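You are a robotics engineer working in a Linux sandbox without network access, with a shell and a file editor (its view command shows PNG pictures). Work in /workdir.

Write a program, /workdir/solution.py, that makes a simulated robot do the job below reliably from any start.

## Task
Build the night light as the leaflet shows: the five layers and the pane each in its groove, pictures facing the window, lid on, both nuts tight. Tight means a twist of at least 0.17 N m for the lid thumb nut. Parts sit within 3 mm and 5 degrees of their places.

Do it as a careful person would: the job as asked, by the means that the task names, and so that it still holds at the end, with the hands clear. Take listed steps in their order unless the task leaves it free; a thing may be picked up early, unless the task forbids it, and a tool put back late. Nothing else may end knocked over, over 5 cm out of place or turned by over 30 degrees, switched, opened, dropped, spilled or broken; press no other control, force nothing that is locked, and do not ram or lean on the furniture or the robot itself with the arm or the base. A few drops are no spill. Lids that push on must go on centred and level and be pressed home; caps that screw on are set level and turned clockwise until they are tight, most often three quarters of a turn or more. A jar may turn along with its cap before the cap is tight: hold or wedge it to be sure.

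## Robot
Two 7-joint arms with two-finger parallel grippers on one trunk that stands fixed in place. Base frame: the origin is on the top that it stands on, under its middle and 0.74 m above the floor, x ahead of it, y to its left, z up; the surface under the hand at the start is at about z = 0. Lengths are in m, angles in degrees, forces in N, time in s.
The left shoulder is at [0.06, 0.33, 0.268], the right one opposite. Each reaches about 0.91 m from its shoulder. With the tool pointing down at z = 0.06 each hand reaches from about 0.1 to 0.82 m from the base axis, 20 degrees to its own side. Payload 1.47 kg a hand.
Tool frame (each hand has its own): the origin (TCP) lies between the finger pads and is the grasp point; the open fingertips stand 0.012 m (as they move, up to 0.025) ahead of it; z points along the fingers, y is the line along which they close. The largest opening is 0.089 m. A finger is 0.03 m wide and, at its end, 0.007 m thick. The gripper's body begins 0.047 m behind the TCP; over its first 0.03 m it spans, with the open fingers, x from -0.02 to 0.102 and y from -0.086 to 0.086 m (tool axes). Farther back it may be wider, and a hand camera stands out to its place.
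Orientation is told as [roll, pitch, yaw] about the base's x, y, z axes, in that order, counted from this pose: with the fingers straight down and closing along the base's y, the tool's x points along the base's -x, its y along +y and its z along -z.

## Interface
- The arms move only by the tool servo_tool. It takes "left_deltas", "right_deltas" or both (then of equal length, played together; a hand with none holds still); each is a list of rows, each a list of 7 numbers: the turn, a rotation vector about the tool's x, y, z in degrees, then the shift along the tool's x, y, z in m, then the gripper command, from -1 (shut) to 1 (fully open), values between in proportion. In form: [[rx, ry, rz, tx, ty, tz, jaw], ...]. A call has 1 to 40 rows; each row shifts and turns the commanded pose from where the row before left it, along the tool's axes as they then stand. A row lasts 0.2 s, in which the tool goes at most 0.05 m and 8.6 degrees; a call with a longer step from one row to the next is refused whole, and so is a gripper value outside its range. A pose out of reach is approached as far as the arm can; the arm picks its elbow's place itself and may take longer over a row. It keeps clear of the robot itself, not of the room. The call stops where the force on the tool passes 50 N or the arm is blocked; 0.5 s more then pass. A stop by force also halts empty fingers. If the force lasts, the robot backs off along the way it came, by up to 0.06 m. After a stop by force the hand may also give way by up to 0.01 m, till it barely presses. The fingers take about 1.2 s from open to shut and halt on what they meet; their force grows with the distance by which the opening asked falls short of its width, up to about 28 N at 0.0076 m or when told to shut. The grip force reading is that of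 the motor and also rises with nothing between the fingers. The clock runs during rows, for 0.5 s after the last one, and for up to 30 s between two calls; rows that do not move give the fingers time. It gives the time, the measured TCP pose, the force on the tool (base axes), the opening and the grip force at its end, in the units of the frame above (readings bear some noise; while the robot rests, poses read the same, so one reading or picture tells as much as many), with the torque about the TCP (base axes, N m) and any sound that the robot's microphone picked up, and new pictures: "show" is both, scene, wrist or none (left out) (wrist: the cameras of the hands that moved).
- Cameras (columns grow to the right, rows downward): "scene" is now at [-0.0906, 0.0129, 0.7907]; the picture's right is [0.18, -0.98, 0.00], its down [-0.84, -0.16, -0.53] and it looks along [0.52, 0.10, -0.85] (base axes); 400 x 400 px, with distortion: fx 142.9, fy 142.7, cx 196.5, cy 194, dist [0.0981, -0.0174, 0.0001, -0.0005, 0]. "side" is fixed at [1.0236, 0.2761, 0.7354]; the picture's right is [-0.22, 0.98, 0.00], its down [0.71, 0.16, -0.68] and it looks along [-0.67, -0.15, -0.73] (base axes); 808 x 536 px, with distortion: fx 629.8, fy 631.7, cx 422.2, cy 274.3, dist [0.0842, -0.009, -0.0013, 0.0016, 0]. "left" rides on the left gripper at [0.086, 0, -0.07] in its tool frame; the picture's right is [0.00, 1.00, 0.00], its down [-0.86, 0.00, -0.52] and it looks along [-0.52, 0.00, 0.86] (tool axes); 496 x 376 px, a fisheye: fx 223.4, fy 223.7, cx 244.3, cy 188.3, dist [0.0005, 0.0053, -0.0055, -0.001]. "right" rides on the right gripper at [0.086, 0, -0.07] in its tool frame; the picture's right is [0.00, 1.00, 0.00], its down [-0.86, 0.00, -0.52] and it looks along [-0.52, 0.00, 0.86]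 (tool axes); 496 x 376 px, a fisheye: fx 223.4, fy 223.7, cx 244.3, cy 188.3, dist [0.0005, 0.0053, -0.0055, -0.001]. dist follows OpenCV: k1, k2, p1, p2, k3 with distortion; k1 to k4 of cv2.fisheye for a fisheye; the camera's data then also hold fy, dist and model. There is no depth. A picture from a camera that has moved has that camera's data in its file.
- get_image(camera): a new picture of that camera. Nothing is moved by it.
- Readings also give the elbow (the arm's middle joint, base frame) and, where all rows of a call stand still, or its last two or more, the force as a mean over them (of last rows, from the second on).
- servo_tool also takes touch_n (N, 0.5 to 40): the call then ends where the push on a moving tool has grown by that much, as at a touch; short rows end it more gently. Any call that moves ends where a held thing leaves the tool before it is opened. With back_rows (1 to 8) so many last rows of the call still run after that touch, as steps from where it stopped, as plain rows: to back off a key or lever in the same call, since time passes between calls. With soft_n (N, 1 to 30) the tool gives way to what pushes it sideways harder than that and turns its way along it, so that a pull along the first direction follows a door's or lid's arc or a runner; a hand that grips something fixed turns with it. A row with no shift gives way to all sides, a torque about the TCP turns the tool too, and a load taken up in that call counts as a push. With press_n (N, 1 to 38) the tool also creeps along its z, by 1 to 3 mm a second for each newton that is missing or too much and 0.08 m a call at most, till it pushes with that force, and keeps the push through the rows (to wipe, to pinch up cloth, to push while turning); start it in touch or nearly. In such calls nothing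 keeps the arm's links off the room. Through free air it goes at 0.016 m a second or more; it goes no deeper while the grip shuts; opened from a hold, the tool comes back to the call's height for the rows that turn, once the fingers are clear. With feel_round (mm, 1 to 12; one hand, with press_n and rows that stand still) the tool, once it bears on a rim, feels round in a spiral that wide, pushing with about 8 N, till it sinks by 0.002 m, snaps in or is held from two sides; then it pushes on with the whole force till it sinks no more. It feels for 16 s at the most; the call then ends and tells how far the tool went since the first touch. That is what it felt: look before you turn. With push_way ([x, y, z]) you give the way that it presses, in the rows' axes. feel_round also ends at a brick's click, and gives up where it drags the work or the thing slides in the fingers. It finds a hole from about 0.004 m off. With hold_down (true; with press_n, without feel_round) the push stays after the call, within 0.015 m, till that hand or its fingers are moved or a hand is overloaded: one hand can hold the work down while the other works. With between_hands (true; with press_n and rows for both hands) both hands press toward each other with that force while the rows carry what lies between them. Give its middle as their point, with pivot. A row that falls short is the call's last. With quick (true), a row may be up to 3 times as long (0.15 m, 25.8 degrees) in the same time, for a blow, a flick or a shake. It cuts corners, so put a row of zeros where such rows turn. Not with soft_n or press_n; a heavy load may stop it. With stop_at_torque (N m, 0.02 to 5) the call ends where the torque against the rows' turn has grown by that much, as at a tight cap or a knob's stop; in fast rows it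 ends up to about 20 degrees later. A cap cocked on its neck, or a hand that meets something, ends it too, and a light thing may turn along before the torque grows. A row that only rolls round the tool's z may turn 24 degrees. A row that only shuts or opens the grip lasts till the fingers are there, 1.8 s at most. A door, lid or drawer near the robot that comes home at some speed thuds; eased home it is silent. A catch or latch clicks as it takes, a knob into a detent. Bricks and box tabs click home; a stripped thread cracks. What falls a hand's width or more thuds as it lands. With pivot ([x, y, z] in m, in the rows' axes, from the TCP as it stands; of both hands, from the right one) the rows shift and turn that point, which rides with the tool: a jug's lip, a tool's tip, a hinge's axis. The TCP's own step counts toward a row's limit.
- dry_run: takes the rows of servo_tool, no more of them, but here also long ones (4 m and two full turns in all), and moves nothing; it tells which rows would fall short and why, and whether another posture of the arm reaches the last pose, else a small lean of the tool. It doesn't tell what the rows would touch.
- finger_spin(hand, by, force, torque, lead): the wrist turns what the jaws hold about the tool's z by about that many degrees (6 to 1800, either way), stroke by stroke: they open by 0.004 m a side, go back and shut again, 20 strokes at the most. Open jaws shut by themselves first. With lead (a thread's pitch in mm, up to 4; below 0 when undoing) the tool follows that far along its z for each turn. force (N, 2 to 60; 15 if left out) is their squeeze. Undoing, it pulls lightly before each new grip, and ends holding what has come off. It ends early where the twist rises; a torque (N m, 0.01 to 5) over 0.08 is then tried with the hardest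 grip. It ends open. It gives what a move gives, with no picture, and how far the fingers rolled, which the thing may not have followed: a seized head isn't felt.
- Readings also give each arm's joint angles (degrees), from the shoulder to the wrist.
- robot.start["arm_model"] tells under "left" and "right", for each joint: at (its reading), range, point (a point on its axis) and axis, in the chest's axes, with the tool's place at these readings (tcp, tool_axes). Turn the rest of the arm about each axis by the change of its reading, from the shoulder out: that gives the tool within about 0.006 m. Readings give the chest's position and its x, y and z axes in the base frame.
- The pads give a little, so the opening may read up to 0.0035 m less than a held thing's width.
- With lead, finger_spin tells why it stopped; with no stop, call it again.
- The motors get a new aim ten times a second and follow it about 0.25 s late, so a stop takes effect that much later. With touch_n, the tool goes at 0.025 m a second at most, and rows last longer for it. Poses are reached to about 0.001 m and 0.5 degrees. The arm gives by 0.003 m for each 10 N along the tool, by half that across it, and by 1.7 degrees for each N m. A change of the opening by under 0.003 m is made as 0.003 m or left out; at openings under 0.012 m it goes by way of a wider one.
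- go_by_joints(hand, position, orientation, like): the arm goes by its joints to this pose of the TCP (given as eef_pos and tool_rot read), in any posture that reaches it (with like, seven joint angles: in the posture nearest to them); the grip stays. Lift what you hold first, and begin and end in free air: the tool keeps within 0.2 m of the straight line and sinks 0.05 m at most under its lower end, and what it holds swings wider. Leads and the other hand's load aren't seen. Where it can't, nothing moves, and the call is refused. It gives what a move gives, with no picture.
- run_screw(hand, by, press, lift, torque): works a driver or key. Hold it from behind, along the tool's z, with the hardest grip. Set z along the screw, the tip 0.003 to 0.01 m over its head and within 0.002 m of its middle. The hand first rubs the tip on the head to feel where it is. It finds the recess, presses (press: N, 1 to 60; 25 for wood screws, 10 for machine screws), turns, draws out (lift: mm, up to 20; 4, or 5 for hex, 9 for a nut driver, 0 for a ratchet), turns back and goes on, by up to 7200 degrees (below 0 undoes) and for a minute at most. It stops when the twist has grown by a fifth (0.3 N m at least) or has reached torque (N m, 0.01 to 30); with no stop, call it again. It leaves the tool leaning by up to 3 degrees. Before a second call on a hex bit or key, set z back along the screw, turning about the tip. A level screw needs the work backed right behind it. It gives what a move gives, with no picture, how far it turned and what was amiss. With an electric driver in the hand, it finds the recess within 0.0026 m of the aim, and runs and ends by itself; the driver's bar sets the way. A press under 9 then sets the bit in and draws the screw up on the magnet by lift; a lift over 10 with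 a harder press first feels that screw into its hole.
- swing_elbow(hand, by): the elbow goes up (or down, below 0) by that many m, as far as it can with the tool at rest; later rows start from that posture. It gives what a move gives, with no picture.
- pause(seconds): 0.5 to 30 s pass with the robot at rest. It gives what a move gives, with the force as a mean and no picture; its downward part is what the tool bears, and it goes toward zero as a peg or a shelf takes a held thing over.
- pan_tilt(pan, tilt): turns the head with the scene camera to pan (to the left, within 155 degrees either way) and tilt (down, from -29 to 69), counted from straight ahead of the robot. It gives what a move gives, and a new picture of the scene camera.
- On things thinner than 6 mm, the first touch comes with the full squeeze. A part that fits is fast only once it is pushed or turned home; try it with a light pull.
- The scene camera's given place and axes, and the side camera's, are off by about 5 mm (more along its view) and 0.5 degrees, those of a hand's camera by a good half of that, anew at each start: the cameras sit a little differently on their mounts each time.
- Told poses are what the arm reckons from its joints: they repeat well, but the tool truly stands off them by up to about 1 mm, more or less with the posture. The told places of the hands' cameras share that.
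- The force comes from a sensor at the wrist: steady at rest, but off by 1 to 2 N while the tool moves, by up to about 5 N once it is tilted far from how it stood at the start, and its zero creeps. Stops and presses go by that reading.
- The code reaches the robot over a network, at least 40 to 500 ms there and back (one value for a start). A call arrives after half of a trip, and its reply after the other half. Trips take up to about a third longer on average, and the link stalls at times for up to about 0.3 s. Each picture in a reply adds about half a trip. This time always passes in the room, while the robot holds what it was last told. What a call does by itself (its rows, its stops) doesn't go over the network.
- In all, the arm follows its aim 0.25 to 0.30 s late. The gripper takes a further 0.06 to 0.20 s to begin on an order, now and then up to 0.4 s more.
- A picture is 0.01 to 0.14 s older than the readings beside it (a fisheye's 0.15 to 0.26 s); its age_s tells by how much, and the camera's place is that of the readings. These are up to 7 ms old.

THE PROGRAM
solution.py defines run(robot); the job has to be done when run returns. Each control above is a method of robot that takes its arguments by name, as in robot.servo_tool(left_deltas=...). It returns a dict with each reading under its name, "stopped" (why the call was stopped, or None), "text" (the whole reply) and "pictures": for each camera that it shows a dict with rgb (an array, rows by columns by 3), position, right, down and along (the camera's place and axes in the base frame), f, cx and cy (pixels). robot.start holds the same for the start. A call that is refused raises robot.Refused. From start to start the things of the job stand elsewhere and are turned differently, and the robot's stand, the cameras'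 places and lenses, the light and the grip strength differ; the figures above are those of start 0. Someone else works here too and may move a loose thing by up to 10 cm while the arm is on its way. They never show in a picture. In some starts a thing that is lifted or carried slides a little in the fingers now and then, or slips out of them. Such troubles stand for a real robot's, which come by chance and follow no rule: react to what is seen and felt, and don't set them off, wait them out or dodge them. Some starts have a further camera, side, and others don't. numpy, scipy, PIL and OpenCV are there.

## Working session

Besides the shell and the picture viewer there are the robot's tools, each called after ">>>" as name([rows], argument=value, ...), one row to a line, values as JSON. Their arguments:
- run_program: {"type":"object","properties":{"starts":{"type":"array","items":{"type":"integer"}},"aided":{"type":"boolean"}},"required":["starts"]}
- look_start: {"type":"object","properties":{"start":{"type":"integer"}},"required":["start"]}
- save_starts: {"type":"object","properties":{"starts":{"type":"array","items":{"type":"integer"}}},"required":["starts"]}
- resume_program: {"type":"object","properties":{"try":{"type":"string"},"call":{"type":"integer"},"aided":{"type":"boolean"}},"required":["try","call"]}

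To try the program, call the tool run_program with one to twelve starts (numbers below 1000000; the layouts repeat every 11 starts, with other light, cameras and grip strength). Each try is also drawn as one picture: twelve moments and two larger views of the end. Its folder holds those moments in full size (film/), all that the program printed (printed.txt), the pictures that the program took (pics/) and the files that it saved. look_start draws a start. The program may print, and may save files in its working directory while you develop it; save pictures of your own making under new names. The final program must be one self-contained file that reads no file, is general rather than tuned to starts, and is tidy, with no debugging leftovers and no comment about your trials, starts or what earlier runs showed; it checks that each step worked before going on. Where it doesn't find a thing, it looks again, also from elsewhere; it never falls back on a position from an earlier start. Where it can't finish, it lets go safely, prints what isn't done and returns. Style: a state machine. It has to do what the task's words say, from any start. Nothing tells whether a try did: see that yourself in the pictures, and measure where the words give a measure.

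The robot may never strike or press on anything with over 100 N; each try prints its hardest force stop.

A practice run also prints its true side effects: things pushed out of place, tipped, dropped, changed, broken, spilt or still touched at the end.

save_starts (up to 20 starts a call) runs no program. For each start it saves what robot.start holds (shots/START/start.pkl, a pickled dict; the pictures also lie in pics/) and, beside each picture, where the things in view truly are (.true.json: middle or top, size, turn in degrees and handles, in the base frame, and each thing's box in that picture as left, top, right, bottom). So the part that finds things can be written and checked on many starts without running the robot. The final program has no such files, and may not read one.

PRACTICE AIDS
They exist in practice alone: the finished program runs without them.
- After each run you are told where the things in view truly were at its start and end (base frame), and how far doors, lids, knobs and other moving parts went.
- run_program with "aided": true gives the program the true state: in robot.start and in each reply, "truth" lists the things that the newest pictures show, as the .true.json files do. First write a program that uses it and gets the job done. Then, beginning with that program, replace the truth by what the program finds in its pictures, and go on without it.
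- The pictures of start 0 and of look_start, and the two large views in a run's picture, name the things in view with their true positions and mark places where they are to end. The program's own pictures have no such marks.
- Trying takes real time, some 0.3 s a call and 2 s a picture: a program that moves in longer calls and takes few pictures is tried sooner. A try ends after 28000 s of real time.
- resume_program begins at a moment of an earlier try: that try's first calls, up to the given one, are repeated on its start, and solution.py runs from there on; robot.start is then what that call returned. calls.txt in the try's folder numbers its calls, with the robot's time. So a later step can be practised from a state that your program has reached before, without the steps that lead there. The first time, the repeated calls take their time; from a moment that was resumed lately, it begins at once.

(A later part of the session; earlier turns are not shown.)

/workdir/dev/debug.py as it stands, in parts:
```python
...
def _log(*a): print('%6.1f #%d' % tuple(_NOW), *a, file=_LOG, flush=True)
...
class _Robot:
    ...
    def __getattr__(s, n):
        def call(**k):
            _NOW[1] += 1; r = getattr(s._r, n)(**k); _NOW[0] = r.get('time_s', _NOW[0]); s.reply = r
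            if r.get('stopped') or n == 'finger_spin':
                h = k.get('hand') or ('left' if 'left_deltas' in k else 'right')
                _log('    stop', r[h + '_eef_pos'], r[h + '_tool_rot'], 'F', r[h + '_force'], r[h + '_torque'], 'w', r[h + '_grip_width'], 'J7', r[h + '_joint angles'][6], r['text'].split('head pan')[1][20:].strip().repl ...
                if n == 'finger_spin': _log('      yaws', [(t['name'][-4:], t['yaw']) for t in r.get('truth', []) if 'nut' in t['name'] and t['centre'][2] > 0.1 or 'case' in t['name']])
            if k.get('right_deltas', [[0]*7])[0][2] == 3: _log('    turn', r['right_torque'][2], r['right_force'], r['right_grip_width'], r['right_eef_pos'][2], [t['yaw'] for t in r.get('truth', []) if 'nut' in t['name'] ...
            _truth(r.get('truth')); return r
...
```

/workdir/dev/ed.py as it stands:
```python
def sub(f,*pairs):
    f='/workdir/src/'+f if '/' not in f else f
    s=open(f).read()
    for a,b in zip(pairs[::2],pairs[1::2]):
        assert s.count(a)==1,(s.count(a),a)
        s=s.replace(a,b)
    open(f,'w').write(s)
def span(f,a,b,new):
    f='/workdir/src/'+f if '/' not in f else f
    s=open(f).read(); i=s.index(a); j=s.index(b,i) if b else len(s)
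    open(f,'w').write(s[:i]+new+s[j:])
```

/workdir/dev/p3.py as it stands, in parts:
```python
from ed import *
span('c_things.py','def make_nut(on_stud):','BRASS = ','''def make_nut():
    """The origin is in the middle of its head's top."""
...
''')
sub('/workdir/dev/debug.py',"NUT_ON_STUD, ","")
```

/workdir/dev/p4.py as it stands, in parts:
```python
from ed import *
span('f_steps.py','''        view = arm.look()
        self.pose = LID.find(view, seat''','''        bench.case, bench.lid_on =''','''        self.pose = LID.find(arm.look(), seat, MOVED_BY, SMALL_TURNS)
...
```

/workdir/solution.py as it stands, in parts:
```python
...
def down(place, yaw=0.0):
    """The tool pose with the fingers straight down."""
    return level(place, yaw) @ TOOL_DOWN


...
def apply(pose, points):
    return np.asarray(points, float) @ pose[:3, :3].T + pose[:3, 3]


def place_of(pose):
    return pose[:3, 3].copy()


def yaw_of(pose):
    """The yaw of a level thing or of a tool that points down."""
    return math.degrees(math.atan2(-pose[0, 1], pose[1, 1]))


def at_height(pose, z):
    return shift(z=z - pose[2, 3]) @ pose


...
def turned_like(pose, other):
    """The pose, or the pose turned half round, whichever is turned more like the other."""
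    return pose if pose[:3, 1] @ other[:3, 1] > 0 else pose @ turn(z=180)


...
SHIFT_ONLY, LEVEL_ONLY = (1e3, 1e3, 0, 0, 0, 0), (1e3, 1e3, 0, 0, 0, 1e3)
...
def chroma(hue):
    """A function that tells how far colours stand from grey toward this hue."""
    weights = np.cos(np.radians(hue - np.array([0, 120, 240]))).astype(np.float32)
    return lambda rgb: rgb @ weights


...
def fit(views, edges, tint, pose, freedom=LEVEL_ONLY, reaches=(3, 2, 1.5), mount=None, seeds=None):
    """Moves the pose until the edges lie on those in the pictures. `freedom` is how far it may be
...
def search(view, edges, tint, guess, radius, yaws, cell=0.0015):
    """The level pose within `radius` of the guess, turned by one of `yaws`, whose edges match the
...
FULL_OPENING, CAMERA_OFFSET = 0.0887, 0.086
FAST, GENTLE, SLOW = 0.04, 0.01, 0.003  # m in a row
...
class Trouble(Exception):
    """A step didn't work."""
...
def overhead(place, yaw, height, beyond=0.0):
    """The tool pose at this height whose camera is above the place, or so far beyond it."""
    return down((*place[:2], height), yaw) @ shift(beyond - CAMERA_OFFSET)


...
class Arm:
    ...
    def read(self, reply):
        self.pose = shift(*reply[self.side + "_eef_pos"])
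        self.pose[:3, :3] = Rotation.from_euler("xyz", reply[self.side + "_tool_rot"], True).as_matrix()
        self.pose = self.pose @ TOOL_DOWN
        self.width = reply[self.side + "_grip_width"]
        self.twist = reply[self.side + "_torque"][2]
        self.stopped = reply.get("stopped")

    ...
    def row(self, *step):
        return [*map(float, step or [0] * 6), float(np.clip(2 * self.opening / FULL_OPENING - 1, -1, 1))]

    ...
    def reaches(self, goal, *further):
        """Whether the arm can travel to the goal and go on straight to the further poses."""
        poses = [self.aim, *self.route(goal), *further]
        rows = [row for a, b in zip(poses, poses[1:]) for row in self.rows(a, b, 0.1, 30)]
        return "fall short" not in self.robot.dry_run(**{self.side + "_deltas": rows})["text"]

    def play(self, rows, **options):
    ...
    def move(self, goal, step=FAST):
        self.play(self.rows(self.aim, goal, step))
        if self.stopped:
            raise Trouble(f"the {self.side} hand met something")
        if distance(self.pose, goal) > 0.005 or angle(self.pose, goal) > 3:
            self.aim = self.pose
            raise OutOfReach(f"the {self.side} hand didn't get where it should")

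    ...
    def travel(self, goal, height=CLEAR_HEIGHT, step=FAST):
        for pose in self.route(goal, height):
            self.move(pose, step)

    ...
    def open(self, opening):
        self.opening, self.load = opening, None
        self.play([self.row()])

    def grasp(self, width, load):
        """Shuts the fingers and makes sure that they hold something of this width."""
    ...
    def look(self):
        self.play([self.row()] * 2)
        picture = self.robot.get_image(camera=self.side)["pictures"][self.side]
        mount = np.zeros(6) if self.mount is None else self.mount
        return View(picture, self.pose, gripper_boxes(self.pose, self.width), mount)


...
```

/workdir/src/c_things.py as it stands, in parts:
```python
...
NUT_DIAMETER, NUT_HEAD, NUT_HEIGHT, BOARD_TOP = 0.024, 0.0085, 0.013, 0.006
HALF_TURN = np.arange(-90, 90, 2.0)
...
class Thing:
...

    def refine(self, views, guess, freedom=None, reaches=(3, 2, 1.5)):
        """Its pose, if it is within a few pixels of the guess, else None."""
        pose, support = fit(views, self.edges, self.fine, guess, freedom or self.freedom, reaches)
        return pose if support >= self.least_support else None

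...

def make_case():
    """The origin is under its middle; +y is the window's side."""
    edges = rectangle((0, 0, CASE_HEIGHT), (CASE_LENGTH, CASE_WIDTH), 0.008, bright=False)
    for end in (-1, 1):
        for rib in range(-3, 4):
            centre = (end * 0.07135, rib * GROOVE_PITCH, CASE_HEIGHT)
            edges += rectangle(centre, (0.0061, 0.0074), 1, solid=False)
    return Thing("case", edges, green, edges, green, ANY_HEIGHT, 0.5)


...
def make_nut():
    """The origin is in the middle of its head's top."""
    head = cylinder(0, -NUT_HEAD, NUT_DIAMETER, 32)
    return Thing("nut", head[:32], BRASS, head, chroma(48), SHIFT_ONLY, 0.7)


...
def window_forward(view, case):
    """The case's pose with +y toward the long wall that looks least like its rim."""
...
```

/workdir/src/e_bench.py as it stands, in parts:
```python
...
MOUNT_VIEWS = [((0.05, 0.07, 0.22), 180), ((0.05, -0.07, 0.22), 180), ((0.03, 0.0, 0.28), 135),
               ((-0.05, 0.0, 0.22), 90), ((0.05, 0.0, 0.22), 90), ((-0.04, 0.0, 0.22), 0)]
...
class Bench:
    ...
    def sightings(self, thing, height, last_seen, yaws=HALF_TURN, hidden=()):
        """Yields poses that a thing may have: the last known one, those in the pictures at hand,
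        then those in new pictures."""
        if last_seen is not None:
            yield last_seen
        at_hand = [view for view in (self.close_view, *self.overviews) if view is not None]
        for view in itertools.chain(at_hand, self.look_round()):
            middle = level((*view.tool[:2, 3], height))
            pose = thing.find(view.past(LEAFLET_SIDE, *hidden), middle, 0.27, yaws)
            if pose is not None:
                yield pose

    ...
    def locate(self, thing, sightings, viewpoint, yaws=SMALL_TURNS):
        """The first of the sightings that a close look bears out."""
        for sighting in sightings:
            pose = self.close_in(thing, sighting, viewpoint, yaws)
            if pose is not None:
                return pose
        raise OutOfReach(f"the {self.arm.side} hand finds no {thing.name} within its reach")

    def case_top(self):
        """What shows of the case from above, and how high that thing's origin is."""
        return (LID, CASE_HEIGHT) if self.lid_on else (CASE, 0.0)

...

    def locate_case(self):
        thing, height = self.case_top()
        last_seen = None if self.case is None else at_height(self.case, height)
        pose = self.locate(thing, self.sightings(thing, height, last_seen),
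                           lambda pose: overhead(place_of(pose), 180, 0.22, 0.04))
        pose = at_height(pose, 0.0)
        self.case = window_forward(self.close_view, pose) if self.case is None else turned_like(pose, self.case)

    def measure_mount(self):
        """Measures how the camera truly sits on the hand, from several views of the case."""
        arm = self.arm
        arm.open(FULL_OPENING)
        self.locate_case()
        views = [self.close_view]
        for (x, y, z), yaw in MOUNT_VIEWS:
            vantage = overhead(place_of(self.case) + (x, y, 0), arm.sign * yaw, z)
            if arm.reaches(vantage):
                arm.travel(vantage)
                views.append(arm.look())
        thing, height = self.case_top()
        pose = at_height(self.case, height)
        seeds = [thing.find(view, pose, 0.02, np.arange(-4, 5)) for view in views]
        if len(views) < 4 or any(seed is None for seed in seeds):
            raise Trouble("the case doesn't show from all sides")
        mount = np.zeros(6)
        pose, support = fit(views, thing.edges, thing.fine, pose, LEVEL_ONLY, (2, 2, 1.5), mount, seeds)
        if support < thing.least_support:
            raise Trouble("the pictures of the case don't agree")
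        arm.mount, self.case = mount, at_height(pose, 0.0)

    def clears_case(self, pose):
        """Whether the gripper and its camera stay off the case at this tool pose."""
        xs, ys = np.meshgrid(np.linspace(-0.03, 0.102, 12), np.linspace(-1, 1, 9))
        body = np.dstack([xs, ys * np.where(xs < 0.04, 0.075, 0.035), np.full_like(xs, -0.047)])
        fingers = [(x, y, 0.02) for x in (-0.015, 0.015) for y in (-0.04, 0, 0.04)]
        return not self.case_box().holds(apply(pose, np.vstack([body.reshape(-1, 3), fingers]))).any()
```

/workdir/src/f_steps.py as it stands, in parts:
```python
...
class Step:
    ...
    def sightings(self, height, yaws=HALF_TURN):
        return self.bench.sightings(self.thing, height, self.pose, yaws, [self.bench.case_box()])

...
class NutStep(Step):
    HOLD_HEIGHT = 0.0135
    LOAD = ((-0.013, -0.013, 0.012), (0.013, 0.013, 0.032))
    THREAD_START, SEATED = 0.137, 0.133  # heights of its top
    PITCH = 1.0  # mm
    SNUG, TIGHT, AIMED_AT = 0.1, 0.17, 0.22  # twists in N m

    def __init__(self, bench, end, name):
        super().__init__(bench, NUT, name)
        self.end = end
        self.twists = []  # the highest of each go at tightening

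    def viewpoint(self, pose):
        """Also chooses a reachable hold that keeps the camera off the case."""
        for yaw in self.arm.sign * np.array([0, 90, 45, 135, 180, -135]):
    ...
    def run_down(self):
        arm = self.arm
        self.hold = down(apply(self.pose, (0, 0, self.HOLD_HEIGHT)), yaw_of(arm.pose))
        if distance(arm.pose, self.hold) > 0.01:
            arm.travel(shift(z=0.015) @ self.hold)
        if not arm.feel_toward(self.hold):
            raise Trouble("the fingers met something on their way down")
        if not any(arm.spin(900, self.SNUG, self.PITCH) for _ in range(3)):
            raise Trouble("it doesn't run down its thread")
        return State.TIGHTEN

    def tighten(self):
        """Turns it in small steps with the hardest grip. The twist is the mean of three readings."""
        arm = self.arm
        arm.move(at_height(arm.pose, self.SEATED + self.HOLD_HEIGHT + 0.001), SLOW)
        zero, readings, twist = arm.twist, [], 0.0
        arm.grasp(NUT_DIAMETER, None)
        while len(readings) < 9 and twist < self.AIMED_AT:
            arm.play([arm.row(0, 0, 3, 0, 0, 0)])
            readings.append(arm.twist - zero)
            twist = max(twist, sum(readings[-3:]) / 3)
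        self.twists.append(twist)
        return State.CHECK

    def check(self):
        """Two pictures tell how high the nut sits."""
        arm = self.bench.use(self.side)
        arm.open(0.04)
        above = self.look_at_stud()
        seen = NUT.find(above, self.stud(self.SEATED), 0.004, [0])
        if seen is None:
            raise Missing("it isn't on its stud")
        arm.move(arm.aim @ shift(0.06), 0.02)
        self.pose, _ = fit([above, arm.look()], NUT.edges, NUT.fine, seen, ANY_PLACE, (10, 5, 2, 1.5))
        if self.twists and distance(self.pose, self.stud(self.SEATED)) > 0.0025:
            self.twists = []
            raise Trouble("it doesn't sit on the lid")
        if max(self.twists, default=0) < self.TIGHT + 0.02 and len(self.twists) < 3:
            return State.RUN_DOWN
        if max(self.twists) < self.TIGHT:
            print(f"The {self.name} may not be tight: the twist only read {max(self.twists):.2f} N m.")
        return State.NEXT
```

```bash
cd /workdir && for s in 34 31; do echo "== $s"; grep "turn \|TIGHTEN\|rolled\|yaws" runs/026_start$s/log.txt | sed 's/stop \(\[[^]]*\]\).*fingers rolled/\1/' | cut -c7-130; done
```

```text
== 34
 #319     [0.5203, 0.1715, 0.1469]: 900.0 | strokes: 7
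 #319       yaws [('case', 180.0), (' nut', 91.0)]
 #320     [0.5206, 0.17, 0.1455]: 496.0 | strokes: 6 | stopped: the twist at the wrist rose to the torque asked for
 #320       yaws [('case', 179.0), (' nut', -87.0)]
 #320 first nut TIGHTEN
 #323     turn 0.1 [0.8, 0.8, 0.3] 0.0248 0.1475 [179.0, -90.0]
 #324     turn 0.14 [0.4, 0.1, 0.1] 0.0248 0.1475 [179.0, -93.0]
 #325     turn 0.19 [0.3, -0.5, 0.8] 0.0248 0.1474 [179.0, -96.0]
 #326     turn 0.16 [0.7, 0.0, 0.2] 0.0248 0.1474 [179.0, -97.0]
 #327     turn 0.11 [0.6, 0.3, 0.2] 0.0248 0.1474 [179.0, -97.0]
 #328     turn 0.09 [0.4, 0.4, 0.5] 0.0248 0.1474 [179.0, -97.0]
 #329     turn 0.08 [0.5, 0.6, 0.2] 0.0244 0.1474 [179.0, -97.0]
 #330     turn 0.02 [0.4, 0.2, 0.3] 0.024 0.1474 [179.0, -97.0]
 #331     turn -0.03 [0.3, 0.2, 0.2] 0.0236 0.1474 [179.0, -97.0]
 #343     [0.5203, 0.1693, 0.1459]: 0.0 | strokes: 2 | stopped: the twist at the wrist rose to the torque asked for
 #343       yaws [('case', 179.0), (' nut', -103.0)]
 #343 first nut TIGHTEN
 #346     turn 0.34 [0.6, -0.3, 0.3] 0.024 0.148 [179.0, -106.0]
 #347     turn 0.29 [0.3, -1.0, 0.7] 0.024 0.148 [178.0, -108.0]
 #348     turn 0.32 [0.7, -2.7, 0.7] 0.0244 0.148 [178.0, -108.0]
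 #399     [0.3581, 0.1733, 0.1481]: 900.0 | strokes: 6
 #399       yaws [('case', 178.0), (' nut', -108.0), (' nut', -92.0)]
 #400     [0.3582, 0.173, 0.1457]: 538.0 | strokes: 6 | stopped: the twist at the wrist rose to the torque asked for
 #400       yaws [('case', 178.0), (' nut', -108.0), (' nut', 91.0)]
 #400 second nut TIGHTEN
 #403     turn 0.04 [0.3, -0.2, 0.4] 0.0248 0.1476 [178.0, -108.0, 88.0]
 #404     turn 0.15 [0.3, 0.1, 0.3] 0.0248 0.1476 [178.0, -108.0, 85.0]
 #405     turn 0.18 [0.3, -0.6, 0.7] 0.0248 0.1476 [178.0, -108.0, 82.0]
 #406     turn 0.23 [0.7, -0.5, 0.9] 0.0248 0.1476 [178.0, -108.0, 81.0]
 #407     turn 0.14 [0.5, -0.5, 0.4] 0.0248 0.1476 [178.0, -108.0, 80.0]
 #408     turn 0.15 [0.3, -0.1, 0.3] 0.0248 0.1475 [178.0, -108.0, 80.0]
 #409     turn 0.07 [0.4, -0.1, 0.3] 0.0248 0.1474 [178.0, -108.0, 80.0]
 #410     turn 0.08 [0.4, 0.0, 0.6] 0.0244 0.1474 [178.0, -108.0, 80.0]
 #411     turn 0.01 [0.2, -0.2, 0.7] 0.0244 0.1474 [178.0, -108.0, 80.0]
== 31
 #312     [0.526, 0.0772, 0.149]: 900.0 | strokes: 7
 #312       yaws [('case', 155.0), (' nut', 56.0)]
 #313     [0.5255, 0.0774, 0.1461]: 522.0 | strokes: 6 | stopped: the twist at the wrist rose to the torque asked for
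 #313       yaws [('case', 155.0), (' nut', -137.0)]
 #313 first nut TIGHTEN
 #459     [0.3776, 0.1447, 0.147]: 900.0 | strokes: 6
 #459       yaws [('case', 155.0), (' nut', -140.0), (' nut', -126.0)]
 #460     [0.3764, 0.1443, 0.1454]: 533.0 | strokes: 6 | stopped: the twist at the wrist rose to the torque asked for
 #460       yaws [('case', 155.0), (' nut', -140.0), (' nut', 47.0)]
 #460 second nut TIGHTEN
 #463     turn 0.28 [0.2, 0.9, 0.0] 0.0232 0.1474 [155.0, -140.0, 46.0]
 #464     turn 0.31 [0.3, 0.2, 0.2] 0.0232 0.1474 [155.0, -140.0, 43.0]
 #465     turn 0.29 [0.0, -0.4, 1.2] 0.0232 0.1474 [155.0, -140.0, 41.0]
```

```bash
cd /workdir/dev && cat > p5.py <<'E'
from ed import *
span('c_things.py','    def refine(self','def make_case','''    def refine(self, views, guess, freedom=None, reaches=(3, 2, 1.5), strictness=1.0):
        """Its pose, if it is within a few pixels of the guess, else None."""
        pose, support = fit(views, self.edges, self.fine, guess, freedom or self.freedom, reaches)
        return pose if support >= strictness * self.least_support else None

    def find(self, view, guess, radius, yaws=HALF_TURN, strictness=1.0):
        """Its pose, if it is within `radius` of the guess and about as high, else None."""
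        rough = search(view, self.outline, self.coarse, guess, radius, yaws)
        return self.refine([view], rough, None, (5, 3, 2, 1.5), strictness)


''')
sub('c_things.py','chroma(48), SHIFT_ONLY, 0.7)','chroma(48), SHIFT_ONLY, 0.5)')
sub('e_bench.py','middle, 0.27, yaws)','middle, 0.27, yaws, strictness=0.6)')
span('e_bench.py','    def locate_case(self','    def clears_case','''    def locate_case(self):
        """Finds the case, and returns the pose of its top as the close view shows it."""
        thing, height = self.case_top()
        last_seen = None if self.case is None else at_height(self.case, height)
        seen = self.locate(thing, self.sightings(thing, height, last_seen),
                           lambda pose: overhead(place_of(pose), 180, 0.22, 0.04))
        seen = window_forward(self.close_view, seen) if self.case is None else turned_like(seen, self.case)
        self.case = at_height(seen, 0.0)
        return seen

    def measure_mount(self):
        """Measures how the camera truly sits on the hand, from several views of the case."""
        arm = self.arm
        arm.open(FULL_OPENING)
        thing, height = self.case_top()
        seeds, views = [self.locate_case()], [self.close_view]
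        for (x, y, z), yaw in MOUNT_VIEWS:
            vantage = overhead(place_of(self.case) + (x, y, 0), arm.sign * yaw, z)
            if arm.reaches(vantage):
                arm.travel(vantage)
                view = arm.look()
                seed = thing.find(view, seeds[0], 0.02, np.arange(-4, 5))
                if seed is not None:
                    seeds.append(seed)
                    views.append(view)
        if len(views) < 5:
            raise Trouble("the case doesn't show from all sides")
        mount = np.zeros(6)
        pose, support = fit(views, thing.edges, thing.fine, at_height(self.case, height),
                            LEVEL_ONLY, (2, 2, 1.5), mount, seeds)
        if support < thing.least_support:
            raise Trouble("the pictures of the case don't agree")
        arm.mount, self.case = mount, at_height(pose, 0.0)

''')
sub('f_steps.py','''    SNUG, TIGHT, AIMED_AT = 0.1, 0.17, 0.22  # twists in N m
''','''    SNUG, TIGHT, AIMED_AT = 0.1, 0.17, 0.2  # twists in N m
''','''    HOLD_HEIGHT = 0.0135
''','''    HOLD_HEIGHT, TURN_HEIGHT = 0.0135, 0.0145  # of the TCP over its top
''','''        self.hold = down(apply(self.pose, (0, 0, self.HOLD_HEIGHT)), yaw_of(arm.pose))
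        if distance''','''        self.hold = down(apply(self.pose, (0, 0, self.TURN_HEIGHT)), yaw_of(arm.pose))
        if distance''',
'''        if max(self.twists, default=0) < self.TIGHT + 0.02 and len(self.twists) < 3:''','''        if max(self.twists, default=0) < self.AIMED_AT and len(self.twists) < 4:''')
span('f_steps.py','    def tighten(self):','        self.twists.append','''    def tighten(self):
        """Turns it in small steps with the hardest grip, one step past the twist aimed at.
        The twist is the mean of three readings."""
        arm = self.arm
        arm.move(at_height(arm.pose, self.SEATED + self.TURN_HEIGHT), SLOW)
        zero, readings, twist = arm.twist, [], 0.0
        arm.grasp(NUT_DIAMETER, None)
        for _ in range(10):
            arm.play([arm.row(0, 0, 3, 0, 0, 0)])
            if twist >= self.AIMED_AT:
                break
            readings.append(arm.twist - zero)
            twist = max(twist, sum(readings[-3:]) / 3)
''')
s=open('debug.py').read()
a=s.index("            if k.get('right_deltas'"); b=s.index('\n',a)
s=s[:a]+"""            for h in ('left', 'right'):
                if k.get(h + '_deltas', [[0]*7])[0][2] == 3: _log('    turn', r[h + '_torque'][2], r[h + '_force'], r[h + '_grip_width'], r[h + '_eef_pos'][2], [t['yaw'] for t in r.get('truth', []) if 'nut' in t['name'] and t['centre'][2] > 0.1 or 'case' in t['name']])
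                if n == 'servo_tool' and h + '_deltas' in k and 'short' in r['text']: _log('    short', r[h + '_eef_pos'], r[h + '_tool_rot'], r[h + '_joint angles'], r['text'].split('head pan')[1][20:].strip().replace('\\n', ' | ')[:250])"""+s[b:]
open('debug.py','w').write(s)
E
python p5.py; sed -n '/^def window_forward/,$p' ../src/c_things.py | head -3; cd ..; ./mk.sh dev/debug.py; cat > dev/e18.py <<'E'

def run(robot):
    print(robot.start['text'][-900:])
E
cp solution.py /tmp/sol_keep.py; echo
```

```text
def window_forward(view, case):
    """The case's pose with +y toward the long wall that looks least like its rim."""
    def shade(points):
```

>>> run_program(starts=[40,41,42,43,44,45,46,47,48,49,50,51], aided=true)

```text
start 40: the program ran to its end; ended at 687 s after 372 calls; force stops 0; side effects: none; picture: runs/027_start40/film.png
truly, at the start (base frame, m): night light case middle [0.435, 0.118, 0.066], turned 178.0 degrees; sky layer middle [0.67, 0.134, 0.054], turned -180.0 degrees; mountain layer middle [0.67, 0.02, 0.054], turned -180.0 degrees; forest layer middle [0.67, 0.21, 0.054], turned -180.0 degrees; cottage layer middle [0.67, 0.058, 0.054], turned -180.0 degrees; meadow layer middle [0.67, 0.172, 0.054], turned -180.0 degrees; night light pane middle [0.67, 0.096, 0.054], turned -180.0 degrees; lamp lid middle [0.182, 0.103, 0.03], turned 166.0 degrees; lid thumb nut middle [0.247, 0.201, 0.013], turned 76.0 degrees; lid thumb nut middle [0.169, 0.22, 0.013], turned 76.0 degrees; night light leaflet middle [0.407, -0.156, 0.133], turned -179.0 degrees; lamp lid board middle [0.193, 0.147, 0.008], turned 166.0 degrees
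truly, at the end (base frame, m): night light case middle [0.435, 0.117, 0.066], turned 178.0 degrees; sky layer middle [0.433, 0.08, 0.062], turned 178.0 degrees; mountain layer middle [0.435, 0.094, 0.062], turned 178.0 degrees; forest layer middle [0.435, 0.11, 0.062], turned 178.0 degrees; cottage layer middle [0.436, 0.125, 0.062], turned 178.0 degrees; meadow layer middle [0.435, 0.139, 0.062], turned 178.0 degrees; night light pane middle [0.436, 0.155, 0.062], turned 178.0 degrees; lamp lid middle [0.435, 0.117, 0.126], turned -2.0 degrees; lid thumb nut middle [0.516, 0.114, 0.127], turned -132.0 degrees; lid thumb nut middle [0.354, 0.12, 0.127], turned 59.0 degrees; night light leaflet middle [0.407, -0.156, 0.133], turned -179.0 degrees

start 41: the program ran to its end; ended at 711 s after 416 calls; force stops 0; side effects: none; picture: runs/027_start41/film.png
truly, at the start (base frame, m): night light case middle [0.446, 0.155, 0.066], turned -167.0 degrees; sky layer middle [0.652, 0.13, 0.054], turned -176.0 degrees; mountain layer middle [0.661, 0.017, 0.054], turned -176.0 degrees; forest layer middle [0.646, 0.206, 0.054], turned -176.0 degrees; cottage layer middle [0.658, 0.055, 0.054], turned -176.0 degrees; meadow layer middle [0.649, 0.168, 0.054], turned -176.0 degrees; night light pane middle [0.655, 0.093, 0.054], turned -176.0 degrees; lamp lid middle [0.192, 0.085, 0.03], turned 168.0 degrees; lid thumb nut middle [0.255, 0.184, 0.013], turned 78.0 degrees; lid thumb nut middle [0.177, 0.201, 0.013], turned 78.0 degrees; night light leaflet middle [0.381, -0.151, 0.133], turned -179.0 degrees; lamp lid board middle [0.202, 0.129, 0.008], turned 168.0 degrees; layer rack middle [0.653, 0.112, 0.008], turned -176.0 degrees
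truly, at the end (base frame, m): night light case middle [0.445, 0.153, 0.066], turned -168.0 degrees; sky layer middle [0.453, 0.116, 0.062], turned -168.0 degrees; mountain layer middle [0.449, 0.131, 0.062], turned -168.0 degrees; forest layer middle [0.448, 0.146, 0.062], turned -168.0 degrees; cottage layer middle [0.444, 0.161, 0.062], turned -168.0 degrees; meadow layer middle [0.441, 0.176, 0.062], turned -168.0 degrees; night light pane middle [0.438, 0.19, 0.062], turned -168.0 degrees; lamp lid middle [0.446, 0.154, 0.126], turned 12.0 degrees; lid thumb nut middle [0.525, 0.17, 0.127], turned -105.0 degrees; lid thumb nut middle [0.366, 0.137, 0.127], turned 73.0 degrees; night light leaflet middle [0.381, -0.151, 0.133], turned -179.0 degrees
lid, PICK: it slipped out of the fingers
second nut, PICK: it isn't where it was

start 42: the program ran to its end; ended at 836 s after 401 calls; force stops 0; side effects: none; picture: runs/027_start42/film.png
truly, at the start (base frame, m): night light case middle [0.451, 0.111, 0.066], turned 155.0 degrees; sky layer middle [0.67, 0.134, 0.054], turned -180.0 degrees; mountain layer middle [0.67, 0.02, 0.054], turned -180.0 degrees; forest layer middle [0.67, 0.21, 0.054], turned -180.0 degrees; cottage layer middle [0.67, 0.058, 0.054], turned -180.0 degrees; meadow layer middle [0.67, 0.172, 0.054], turned -180.0 degrees; night light pane middle [0.67, 0.096, 0.054], turned -180.0 degrees; lamp lid middle [0.183, 0.108, 0.03], turned 173.0 degrees; lid thumb nut middle [0.237, 0.212, 0.013], turned 83.0 degrees; lid thumb nut middle [0.158, 0.222, 0.013], turned 83.0 degrees; night light leaflet middle [0.307, -0.126, 0.133], turned 178.0 degrees; lamp lid board middle [0.189, 0.152, 0.008], turned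 173.0 degrees; layer rack middle [0.67, 0.115, 0.008], turned -180.0 degrees
truly, at the end (base frame, m): night light case middle [0.451, 0.111, 0.066], turned 154.0 degrees; sky layer middle [0.434, 0.077, 0.062], turned 154.0 degrees; mountain layer middle [0.441, 0.09, 0.062], turned 154.0 degrees; forest layer middle [0.448, 0.104, 0.062], turned 154.0 degrees; cottage layer middle [0.454, 0.118, 0.062], turned 154.0 degrees; meadow layer middle [0.46, 0.131, 0.062], turned 154.0 degrees; night light pane middle [0.468, 0.144, 0.062], turned 154.0 degrees; lamp lid middle [0.452, 0.111, 0.126], turned -26.0 degrees; lid thumb nut middle [0.378, 0.146, 0.127], turned 35.0 degrees; lid thumb nut middle [0.523, 0.075, 0.127], turned -140.0 degrees; night light leaflet middle [0.307, -0.126, 0.133], turned 178.0 degrees
first nut, PICK: the fingers didn't get hold of it

start 43: the program ran to its end; ended at 760 s after 388 calls; force stops 0; side effects: none; picture: runs/027_start43/film.png
truly, at the start (base frame, m): night light case middle [0.432, 0.175, 0.066], turned -179.0 degrees; sky layer middle [0.67, 0.134, 0.054], turned 180.0 degrees; mountain layer middle [0.67, 0.02, 0.054], turned -180.0 degrees; forest layer middle [0.67, 0.21, 0.054], turned 180.0 degrees; cottage layer middle [0.67, 0.058, 0.054], turned 180.0 degrees; meadow layer middle [0.67, 0.172, 0.054], turned 180.0 degrees; night light pane middle [0.67, 0.096, 0.054], turned 180.0 degrees; lamp lid middle [0.185, 0.081, 0.03], turned 168.0 degrees; lid thumb nut middle [0.248, 0.18, 0.013], turned 78.0 degrees; lid thumb nut middle [0.169, 0.197, 0.013], turned 78.0 degrees; night light leaflet middle [0.495, -0.138, 0.133], turned 173.0 degrees; layer rack middle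 [0.67, 0.115, 0.008], turned 180.0 degrees; lamp lid board middle [0.195, 0.125, 0.008], turned 168.0 degrees
truly, at the end (base frame, m): night light case middle [0.433, 0.174, 0.066], turned -179.0 degrees; sky layer middle [0.434, 0.136, 0.062], turned -179.0 degrees; mountain layer middle [0.433, 0.152, 0.062], turned -179.0 degrees; forest layer middle [0.433, 0.167, 0.062], turned -179.0 degrees; cottage layer middle [0.433, 0.181, 0.062], turned -179.0 degrees; meadow layer middle [0.433, 0.197, 0.062], turned -179.0 degrees; night light pane middle [0.432, 0.211, 0.062], turned -179.0 degrees; lamp lid middle [0.432, 0.174, 0.126], turned 1.0 degrees; lid thumb nut middle [0.352, 0.173, 0.127], turned 61.0 degrees; lid thumb nut middle [0.514, 0.175, 0.127], turned -126.0 degrees; night light leaflet middle [0.495, -0.138, 0.133], turned 173.0 degrees
second nut, PICK: it isn't where it was

start 44: the program ran to its end; ended at 18 s after 16 calls; force stops 0; side effects: none; picture: runs/027_start44/film.png
truly, at the start (base frame, m): night light case middle [0.457, 0.146, 0.066], turned 177.0 degrees; sky layer middle [0.67, 0.134, 0.054], turned -180.0 degrees; mountain layer middle [0.67, 0.02, 0.054], turned -180.0 degrees; forest layer middle [0.67, 0.21, 0.054], turned -180.0 degrees; cottage layer middle [0.67, 0.058, 0.054], turned -180.0 degrees; meadow layer middle [0.67, 0.172, 0.054], turned -180.0 degrees; night light pane middle [0.67, 0.096, 0.054], turned -180.0 degrees; lamp lid middle [0.184, 0.079, 0.03], turned 168.0 degrees; lid thumb nut middle [0.246, 0.178, 0.013], turned 78.0 degrees; lid thumb nut middle [0.168, 0.195, 0.013], turned 78.0 degrees; night light leaflet middle [0.458, -0.155, 0.133], turned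 172.0 degrees; lamp lid board middle [0.193, 0.123, 0.008], turned 168.0 degrees; layer rack middle [0.67, 0.115, 0.008], turned -180.0 degrees
truly, at the end (base frame, m): night light case middle [0.457, 0.146, 0.066], turned 177.0 degrees; sky layer middle [0.67, 0.134, 0.054], turned -180.0 degrees; mountain layer middle [0.67, 0.02, 0.054], turned -180.0 degrees; forest layer middle [0.67, 0.21, 0.054], turned -180.0 degrees; cottage layer middle [0.67, 0.058, 0.054], turned -180.0 degrees; meadow layer middle [0.67, 0.172, 0.054], turned -180.0 degrees; night light pane middle [0.67, 0.096, 0.054], turned -180.0 degrees; lamp lid middle [0.184, 0.079, 0.03], turned 168.0 degrees; lid thumb nut middle [0.246, 0.178, 0.013], turned 78.0 degrees; lid thumb nut middle [0.168, 0.195, 0.013], turned 78.0 degrees; night light leaflet middle [0.458, -0.155, 0.133], turned 172.0 degrees; layer rack middle [0.67, 0.115, 0.008], turned -180.0 degrees; lamp lid board middle [0.193, 0.123, 0.008], turned 168.0 degrees
sky layer, FIND: the left hand didn't get where it should
sky layer, FIND: the left hand didn't get where it should
sky layer, FIND: the left hand didn't get where it should
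sky layer, FIND: the left hand didn't get where it should
sky layer, FIND: the left hand didn't get where it should
sky layer, FIND: the left hand didn't get where it should
sky layer, FIND: the left hand didn't get where it should
sky layer, FIND: the left hand didn't get where it should
sky layer, FIND: the left hand didn't get where it should
Not done: sky layer, mountain layer, forest layer, cottage layer, meadow layer, pane, lid, first nut, second nut

start 45: the program ran to its end; ended at 756 s after 391 calls; force stops 0; side effects: none; picture: runs/027_start45/film.png
truly, at the start (base frame, m): night light case middle [0.439, 0.173, 0.066], turned -179.0 degrees; sky layer middle [0.665, 0.138, 0.054], turned -179.0 degrees; mountain layer middle [0.667, 0.024, 0.054], turned -179.0 degrees; forest layer middle [0.664, 0.214, 0.054], turned -179.0 degrees; cottage layer middle [0.666, 0.062, 0.054], turned -179.0 degrees; meadow layer middle [0.664, 0.176, 0.054], turned -179.0 degrees; night light pane middle [0.666, 0.1, 0.054], turned -179.0 degrees; lamp lid middle [0.222, 0.099, 0.03], turned -179.0 degrees; lid thumb nut middle [0.261, 0.209, 0.013], turned 91.0 degrees; lid thumb nut middle [0.181, 0.208, 0.013], turned 91.0 degrees; night light leaflet middle [0.32, -0.144, 0.133], turned 171.0 degrees; lamp lid board middle [0.221, 0.144, 0.008], turned -179.0 degrees
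truly, at the end (base frame, m): night light case middle [0.439, 0.173, 0.066], turned -180.0 degrees; sky layer middle [0.439, 0.135, 0.062], turned -180.0 degrees; mountain layer middle [0.439, 0.15, 0.062], turned -180.0 degrees; forest layer middle [0.439, 0.165, 0.062], turned -179.0 degrees; cottage layer middle [0.438, 0.18, 0.062], turned -180.0 degrees; meadow layer middle [0.439, 0.195, 0.062], turned -180.0 degrees; night light pane middle [0.438, 0.21, 0.062], turned -180.0 degrees; lamp lid middle [0.439, 0.173, 0.126], turned 0.0 degrees; lid thumb nut middle [0.358, 0.172, 0.127], turned 76.0 degrees; lid thumb nut middle [0.52, 0.173, 0.127], turned -101.0 degrees; night light leaflet middle [0.32, -0.144, 0.133], turned 171.0 degrees

start 46: the program ran to its end; ended at 725 s after 369 calls; force stops 0; side effects: none; picture: runs/027_start46/film.png
truly, at the start (base frame, m): night light case middle [0.456, 0.124, 0.066], turned 165.0 degrees; sky layer middle [0.67, 0.134, 0.054], turned -180.0 degrees; mountain layer middle [0.67, 0.02, 0.054], turned -180.0 degrees; forest layer middle [0.67, 0.21, 0.054], turned -180.0 degrees; cottage layer middle [0.67, 0.058, 0.054], turned -180.0 degrees; meadow layer middle [0.67, 0.172, 0.054], turned -180.0 degrees; night light pane middle [0.67, 0.096, 0.054], turned -180.0 degrees; lamp lid middle [0.166, 0.101, 0.03], turned 169.0 degrees; lid thumb nut middle [0.226, 0.201, 0.013], turned 79.0 degrees; lid thumb nut middle [0.148, 0.217, 0.013], turned 79.0 degrees; night light leaflet middle [0.355, -0.159, 0.133], turned 167.0 degrees; lamp lid board middle [0.175, 0.145, 0.008], turned 169.0 degrees; layer rack middle [0.67, 0.115, 0.008], turned -180.0 degrees
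truly, at the end (base frame, m): night light case middle [0.456, 0.124, 0.066], turned 163.0 degrees; sky layer middle [0.445, 0.088, 0.062], turned 163.0 degrees; mountain layer middle [0.449, 0.103, 0.062], turned 163.0 degrees; forest layer middle [0.454, 0.117, 0.062], turned 163.0 degrees; cottage layer middle [0.458, 0.132, 0.062], turned 163.0 degrees; meadow layer middle [0.463, 0.146, 0.062], turned 163.0 degrees; night light pane middle [0.467, 0.16, 0.062], turned 163.0 degrees; lamp lid middle [0.456, 0.125, 0.126], turned -17.0 degrees; lid thumb nut middle [0.379, 0.148, 0.127], turned 45.0 degrees; lid thumb nut middle [0.533, 0.1, 0.127], turned -134.0 degrees; night light leaflet middle [0.355, -0.159, 0.133], turned 167.0 degrees

start 47: the program ran to its end; ended at 807 s after 524 calls; force stops 0; side effects: none; picture: runs/027_start47/film.png
truly, at the start (base frame, m): night light case middle [0.462, 0.128, 0.066], turned -162.0 degrees; sky layer middle [0.67, 0.138, 0.054], turned -179.0 degrees; mountain layer middle [0.672, 0.024, 0.054], turned -179.0 degrees; forest layer middle [0.668, 0.214, 0.054], turned -179.0 degrees; cottage layer middle [0.671, 0.062, 0.054], turned -179.0 degrees; meadow layer middle [0.669, 0.176, 0.054], turned -179.0 degrees; night light pane middle [0.671, 0.1, 0.054], turned -179.0 degrees; lamp lid middle [0.24, 0.124, 0.03], turned -174.0 degrees; lid thumb nut middle [0.268, 0.238, 0.013], turned 96.0 degrees; lid thumb nut middle [0.189, 0.229, 0.013], turned 96.0 degrees; night light leaflet middle [0.421, -0.149, 0.133], turned -176.0 degrees; lamp lid board middle [0.235, 0.169, 0.008], turned -174.0 degrees; layer rack middle [0.67, 0.119, 0.008], turned -179.0 degrees
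truly, at the end (base frame, m): night light case middle [0.462, 0.128, 0.066], turned -162.0 degrees; sky layer middle [0.475, 0.092, 0.062], turned -162.0 degrees; mountain layer middle [0.47, 0.108, 0.062], turned -162.0 degrees; forest layer middle [0.465, 0.121, 0.062], turned -162.0 degrees; cottage layer middle [0.46, 0.136, 0.062], turned -162.0 degrees; meadow layer middle [0.67, 0.222, 0.018], turned -179.0 degrees; night light pane middle [0.671, 0.1, 0.054], turned -179.0 degrees; lamp lid middle [0.24, 0.124, 0.03], turned -174.0 degrees; lid thumb nut middle [0.268, 0.238, 0.013], turned 96.0 degrees; lid thumb nut middle [0.189, 0.229, 0.013], turned 96.0 degrees; night light leaflet middle [0.421, -0.149, 0.133], turned -176.0 degrees
meadow layer, PICK: it slipped out of the fingers
meadow layer, FIND: the left hand finds no meadow layer within its reach
meadow layer, FIND: the right hand finds no meadow layer within its reach
meadow layer, FIND: the left hand finds no meadow layer within its reach
meadow layer, FIND: the right hand finds no meadow layer within its reach
meadow layer, FIND: the left hand finds no meadow layer within its reach
meadow layer, FIND: the right hand finds no meadow layer within its reach
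meadow layer, FIND: the left hand finds no meadow layer within its reach
meadow layer, FIND: the right hand didn't get where it should
Not done: meadow layer, pane, lid, first nut, second nut

start 48: the program ran to its end; ended at 900 s after 414 calls; force stops 0; side effects: none; picture: runs/027_start48/film.png
truly, at the start (base frame, m): night light case middle [0.453, 0.132, 0.066], turned 150.0 degrees; sky layer middle [0.67, 0.134, 0.054], turned -180.0 degrees; mountain layer middle [0.67, 0.02, 0.054], turned -180.0 degrees; forest layer middle [0.67, 0.21, 0.054], turned -180.0 degrees; cottage layer middle [0.67, 0.058, 0.054], turned -180.0 degrees; meadow layer middle [0.67, 0.172, 0.054], turned -180.0 degrees; night light pane middle [0.67, 0.096, 0.054], turned -180.0 degrees; lamp lid middle [0.206, 0.102, 0.03], turned -171.0 degrees; lid thumb nut middle [0.228, 0.217, 0.013], turned 99.0 degrees; lid thumb nut middle [0.149, 0.204, 0.013], turned 99.0 degrees; night light leaflet middle [0.423, -0.163, 0.133], turned -179.0 degrees; lamp lid board middle [0.199, 0.147, 0.008], turned -171.0 degrees; layer rack middle [0.67, 0.115, 0.008], turned -180.0 degrees
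truly, at the end (base frame, m): night light case middle [0.455, 0.131, 0.066], turned 149.0 degrees; sky layer middle [0.437, 0.099, 0.062], turned 149.0 degrees; mountain layer middle [0.443, 0.112, 0.062], turned 149.0 degrees; forest layer middle [0.452, 0.125, 0.062], turned 149.0 degrees; cottage layer middle [0.459, 0.137, 0.062], turned 149.0 degrees; meadow layer middle [0.467, 0.151, 0.062], turned 149.0 degrees; night light pane middle [0.474, 0.164, 0.062], turned 149.0 degrees; lamp lid middle [0.456, 0.132, 0.126], turned -31.0 degrees; lid thumb nut middle [0.524, 0.089, 0.127], turned -125.0 degrees; lid thumb nut middle [0.386, 0.173, 0.127], turned 54.0 degrees; night light leaflet middle [0.423, -0.163, 0.133], turned -179.0 degrees
second nut, PICK: it isn't where it was

start 49: the program ran to its end; ended at 1028 s after 839 calls; force stops 0; side effects: none; picture: runs/027_start49/film.png
truly, at the start (base frame, m): night light case middle [0.449, 0.146, 0.066], turned -167.0 degrees; sky layer middle [0.67, 0.134, 0.054], turned -180.0 degrees; mountain layer middle [0.67, 0.02, 0.054], turned -180.0 degrees; forest layer middle [0.67, 0.21, 0.054], turned -180.0 degrees; cottage layer middle [0.67, 0.058, 0.054], turned -180.0 degrees; meadow layer middle [0.67, 0.172, 0.054], turned -180.0 degrees; night light pane middle [0.67, 0.096, 0.054], turned -180.0 degrees; lamp lid middle [0.18, 0.068, 0.03], turned 171.0 degrees; lid thumb nut middle [0.236, 0.17, 0.013], turned 81.0 degrees; lid thumb nut middle [0.157, 0.182, 0.013], turned 81.0 degrees; night light leaflet middle [0.495, -0.162, 0.133], turned 171.0 degrees; lamp lid board middle [0.187, 0.112, 0.008], turned 171.0 degrees; layer rack middle [0.67, 0.115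, 0.008], turned -180.0 degrees
truly, at the end (base frame, m): night light case middle [0.45, 0.146, 0.066], turned -168.0 degrees; sky layer middle [0.458, 0.11, 0.062], turned -168.0 degrees; mountain layer middle [0.455, 0.124, 0.062], turned -168.0 degrees; forest layer middle [0.452, 0.139, 0.062], turned -168.0 degrees; cottage layer middle [0.449, 0.153, 0.062], turned -168.0 degrees; meadow layer middle [0.445, 0.169, 0.062], turned -168.0 degrees; night light pane middle [0.442, 0.183, 0.062], turned -168.0 degrees; lamp lid middle [0.45, 0.147, 0.126], turned 12.0 degrees; lid thumb nut middle [0.183, 0.09, 0.018], turned 145.0 degrees; lid thumb nut middle [0.529, 0.163, 0.127], turned -101.0 degrees; night light leaflet middle [0.495, -0.162, 0.133], turned 171.0 degrees
second nut, PICK: it slipped out of the fingers
second nut, FIND: the right hand finds no nut within its reach
second nut, FIND: the left hand finds no nut within its reach
second nut, FIND: the right hand finds no nut within its reach
second nut, FIND: the left hand finds no nut within its reach
second nut, FIND: the right hand finds no nut within its reach
second nut, FIND: the left hand finds no nut within its reach
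second nut, FIND: the right hand finds no nut within its reach
second nut, FIND: the left hand finds no nut within its reach
Not done: second nut

start 50: the program ran to its end; ended at 755 s after 397 calls; force stops 0; side effects: none; picture: runs/027_start50/film.png
truly, at the start (base frame, m): night light case middle [0.457, 0.167, 0.066], turned 176.0 degrees; sky layer middle [0.67, 0.134, 0.054], turned -180.0 degrees; mountain layer middle [0.67, 0.02, 0.054], turned -180.0 degrees; forest layer middle [0.67, 0.21, 0.054], turned -180.0 degrees; cottage layer middle [0.67, 0.058, 0.054], turned -180.0 degrees; meadow layer middle [0.67, 0.172, 0.054], turned -180.0 degrees; night light pane middle [0.67, 0.096, 0.054], turned -180.0 degrees; lamp lid middle [0.229, 0.093, 0.03], turned -165.0 degrees; lid thumb nut middle [0.24, 0.209, 0.013], turned 105.0 degrees; lid thumb nut middle [0.162, 0.189, 0.013], turned 105.0 degrees; night light leaflet middle [0.402, -0.16, 0.133], turned 179.0 degrees; lamp lid board middle [0.218, 0.136, 0.008], turned -165.0 degrees
truly, at the end (base frame, m): night light case middle [0.457, 0.167, 0.066], turned 175.0 degrees; sky layer middle [0.453, 0.129, 0.062], turned 175.0 degrees; mountain layer middle [0.455, 0.144, 0.062], turned 175.0 degrees; forest layer middle [0.456, 0.159, 0.062], turned 175.0 degrees; cottage layer middle [0.457, 0.174, 0.062], turned 175.0 degrees; meadow layer middle [0.459, 0.19, 0.062], turned 175.0 degrees; night light pane middle [0.46, 0.204, 0.062], turned 175.0 degrees; lamp lid middle [0.457, 0.167, 0.126], turned -5.0 degrees; lid thumb nut middle [0.538, 0.16, 0.127], turned -95.0 degrees; lid thumb nut middle [0.376, 0.174, 0.127], turned 88.0 degrees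; night light leaflet middle [0.402, -0.16, 0.133], turned 179.0 degrees

start 51: the program ran to its end; ended at 766 s after 428 calls; force stops 0; side effects: none; picture: runs/027_start51/film.png
truly, at the start (base frame, m): night light case middle [0.435, 0.118, 0.066], turned 178.0 degrees; sky layer middle [0.67, 0.134, 0.054], turned -180.0 degrees; mountain layer middle [0.67, 0.02, 0.054], turned -180.0 degrees; forest layer middle [0.67, 0.21, 0.054], turned -180.0 degrees; cottage layer middle [0.67, 0.058, 0.054], turned -180.0 degrees; meadow layer middle [0.67, 0.172, 0.054], turned -180.0 degrees; night light pane middle [0.67, 0.096, 0.054], turned -180.0 degrees; lamp lid middle [0.182, 0.103, 0.03], turned 166.0 degrees; lid thumb nut middle [0.247, 0.201, 0.013], turned 76.0 degrees; lid thumb nut middle [0.169, 0.22, 0.013], turned 76.0 degrees; night light leaflet middle [0.407, -0.156, 0.133], turned -179.0 degrees; lamp lid board middle [0.193, 0.147, 0.008], turned 166.0 degrees
truly, at the end (base frame, m): night light case middle [0.435, 0.117, 0.066], turned 177.0 degrees; sky layer middle [0.432, 0.08, 0.062], turned 177.0 degrees; mountain layer middle [0.433, 0.095, 0.062], turned 177.0 degrees; forest layer middle [0.434, 0.11, 0.062], turned 177.0 degrees; cottage layer middle [0.436, 0.124, 0.062], turned 177.0 degrees; meadow layer middle [0.435, 0.14, 0.062], turned 177.0 degrees; night light pane middle [0.436, 0.154, 0.062], turned 177.0 degrees; lamp lid middle [0.434, 0.117, 0.126], turned -3.0 degrees; lid thumb nut middle [0.354, 0.121, 0.127], turned 51.0 degrees; lid thumb nut middle [0.516, 0.113, 0.127], turned -124.0 degrees; night light leaflet middle [0.407, -0.156, 0.133], turned -179.0 degrees
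mountain layer, PICK: it slipped out of the fingers
cottage layer, PICK: it slipped out of the fingers
cottage layer, PICK: it slipped out of the fingers
```

```bash
cd /workdir; grep -v TRUTH runs/027_start44/log.txt | head -14 | cut -c1-400; cat runs/027_start44/calls.txt | head -8; echo; grep -h "short" runs/027_start4[0-35-9]/log.txt runs/027_start5*/log.txt | cut -c1-330 | head -8
```

```text
   0.0 #0 sky layer FIND
   7.2 #4     short [0.439, 0.2303, 0.339] [0.0, -0.3, 49.5] [-127.6, -99.4, 24.3, 105.5, 78.5, 155.2, 175.1] 
   7.2 #4 TROUBLE the left hand didn't get where it should -> FIND
   7.2 #4 sky layer FIND
   8.0 #5     short [0.4387, 0.2302, 0.3395] [-0.1, -0.2, 49.5] [-127.5, -99.3, 24.3, 105.5, 78.4, 155.3, 175.1] 
   8.0 #5 TROUBLE the left hand didn't get where it should -> FIND
   8.0 #5 sky layer FIND
  10.5 #7     short [0.4385, 0.2302, 0.3394] [-0.1, -0.2, 49.5] [-127.5, -99.3, 24.3, 105.5, 78.4, 155.3, 175.1] 
  10.5 #7 TROUBLE the left hand didn't get where it should -> FIND
  10.5 #7 sky layer FIND
  11.4 #8     short [0.4385, 0.2302, 0.3395] [-0.1, -0.2, 49.5] [-127.5, -99.3, 24.3, 105.5, 78.4, 155.3, 175.1] 
  11.4 #8 TROUBLE the left hand didn't get where it should -> FIND
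  11.4 #8 sky layer FIND
  13.1 #10     short [0.4385, 0.2302, 0.3395] [-0.1, -0.2, 49.5] [-127.5, -99.3, 24.3, 105.5, 78.4, 155.3, 175.1] 
1 1.0 s servo_tool
2 3.9 s servo_tool
3 4.9 s servo_tool
4 7.2 s servo_tool
5 8.0 s servo_tool
6 9.7 s servo_tool
7 10.5 s servo_tool
8 11.4 s servo_tool
```

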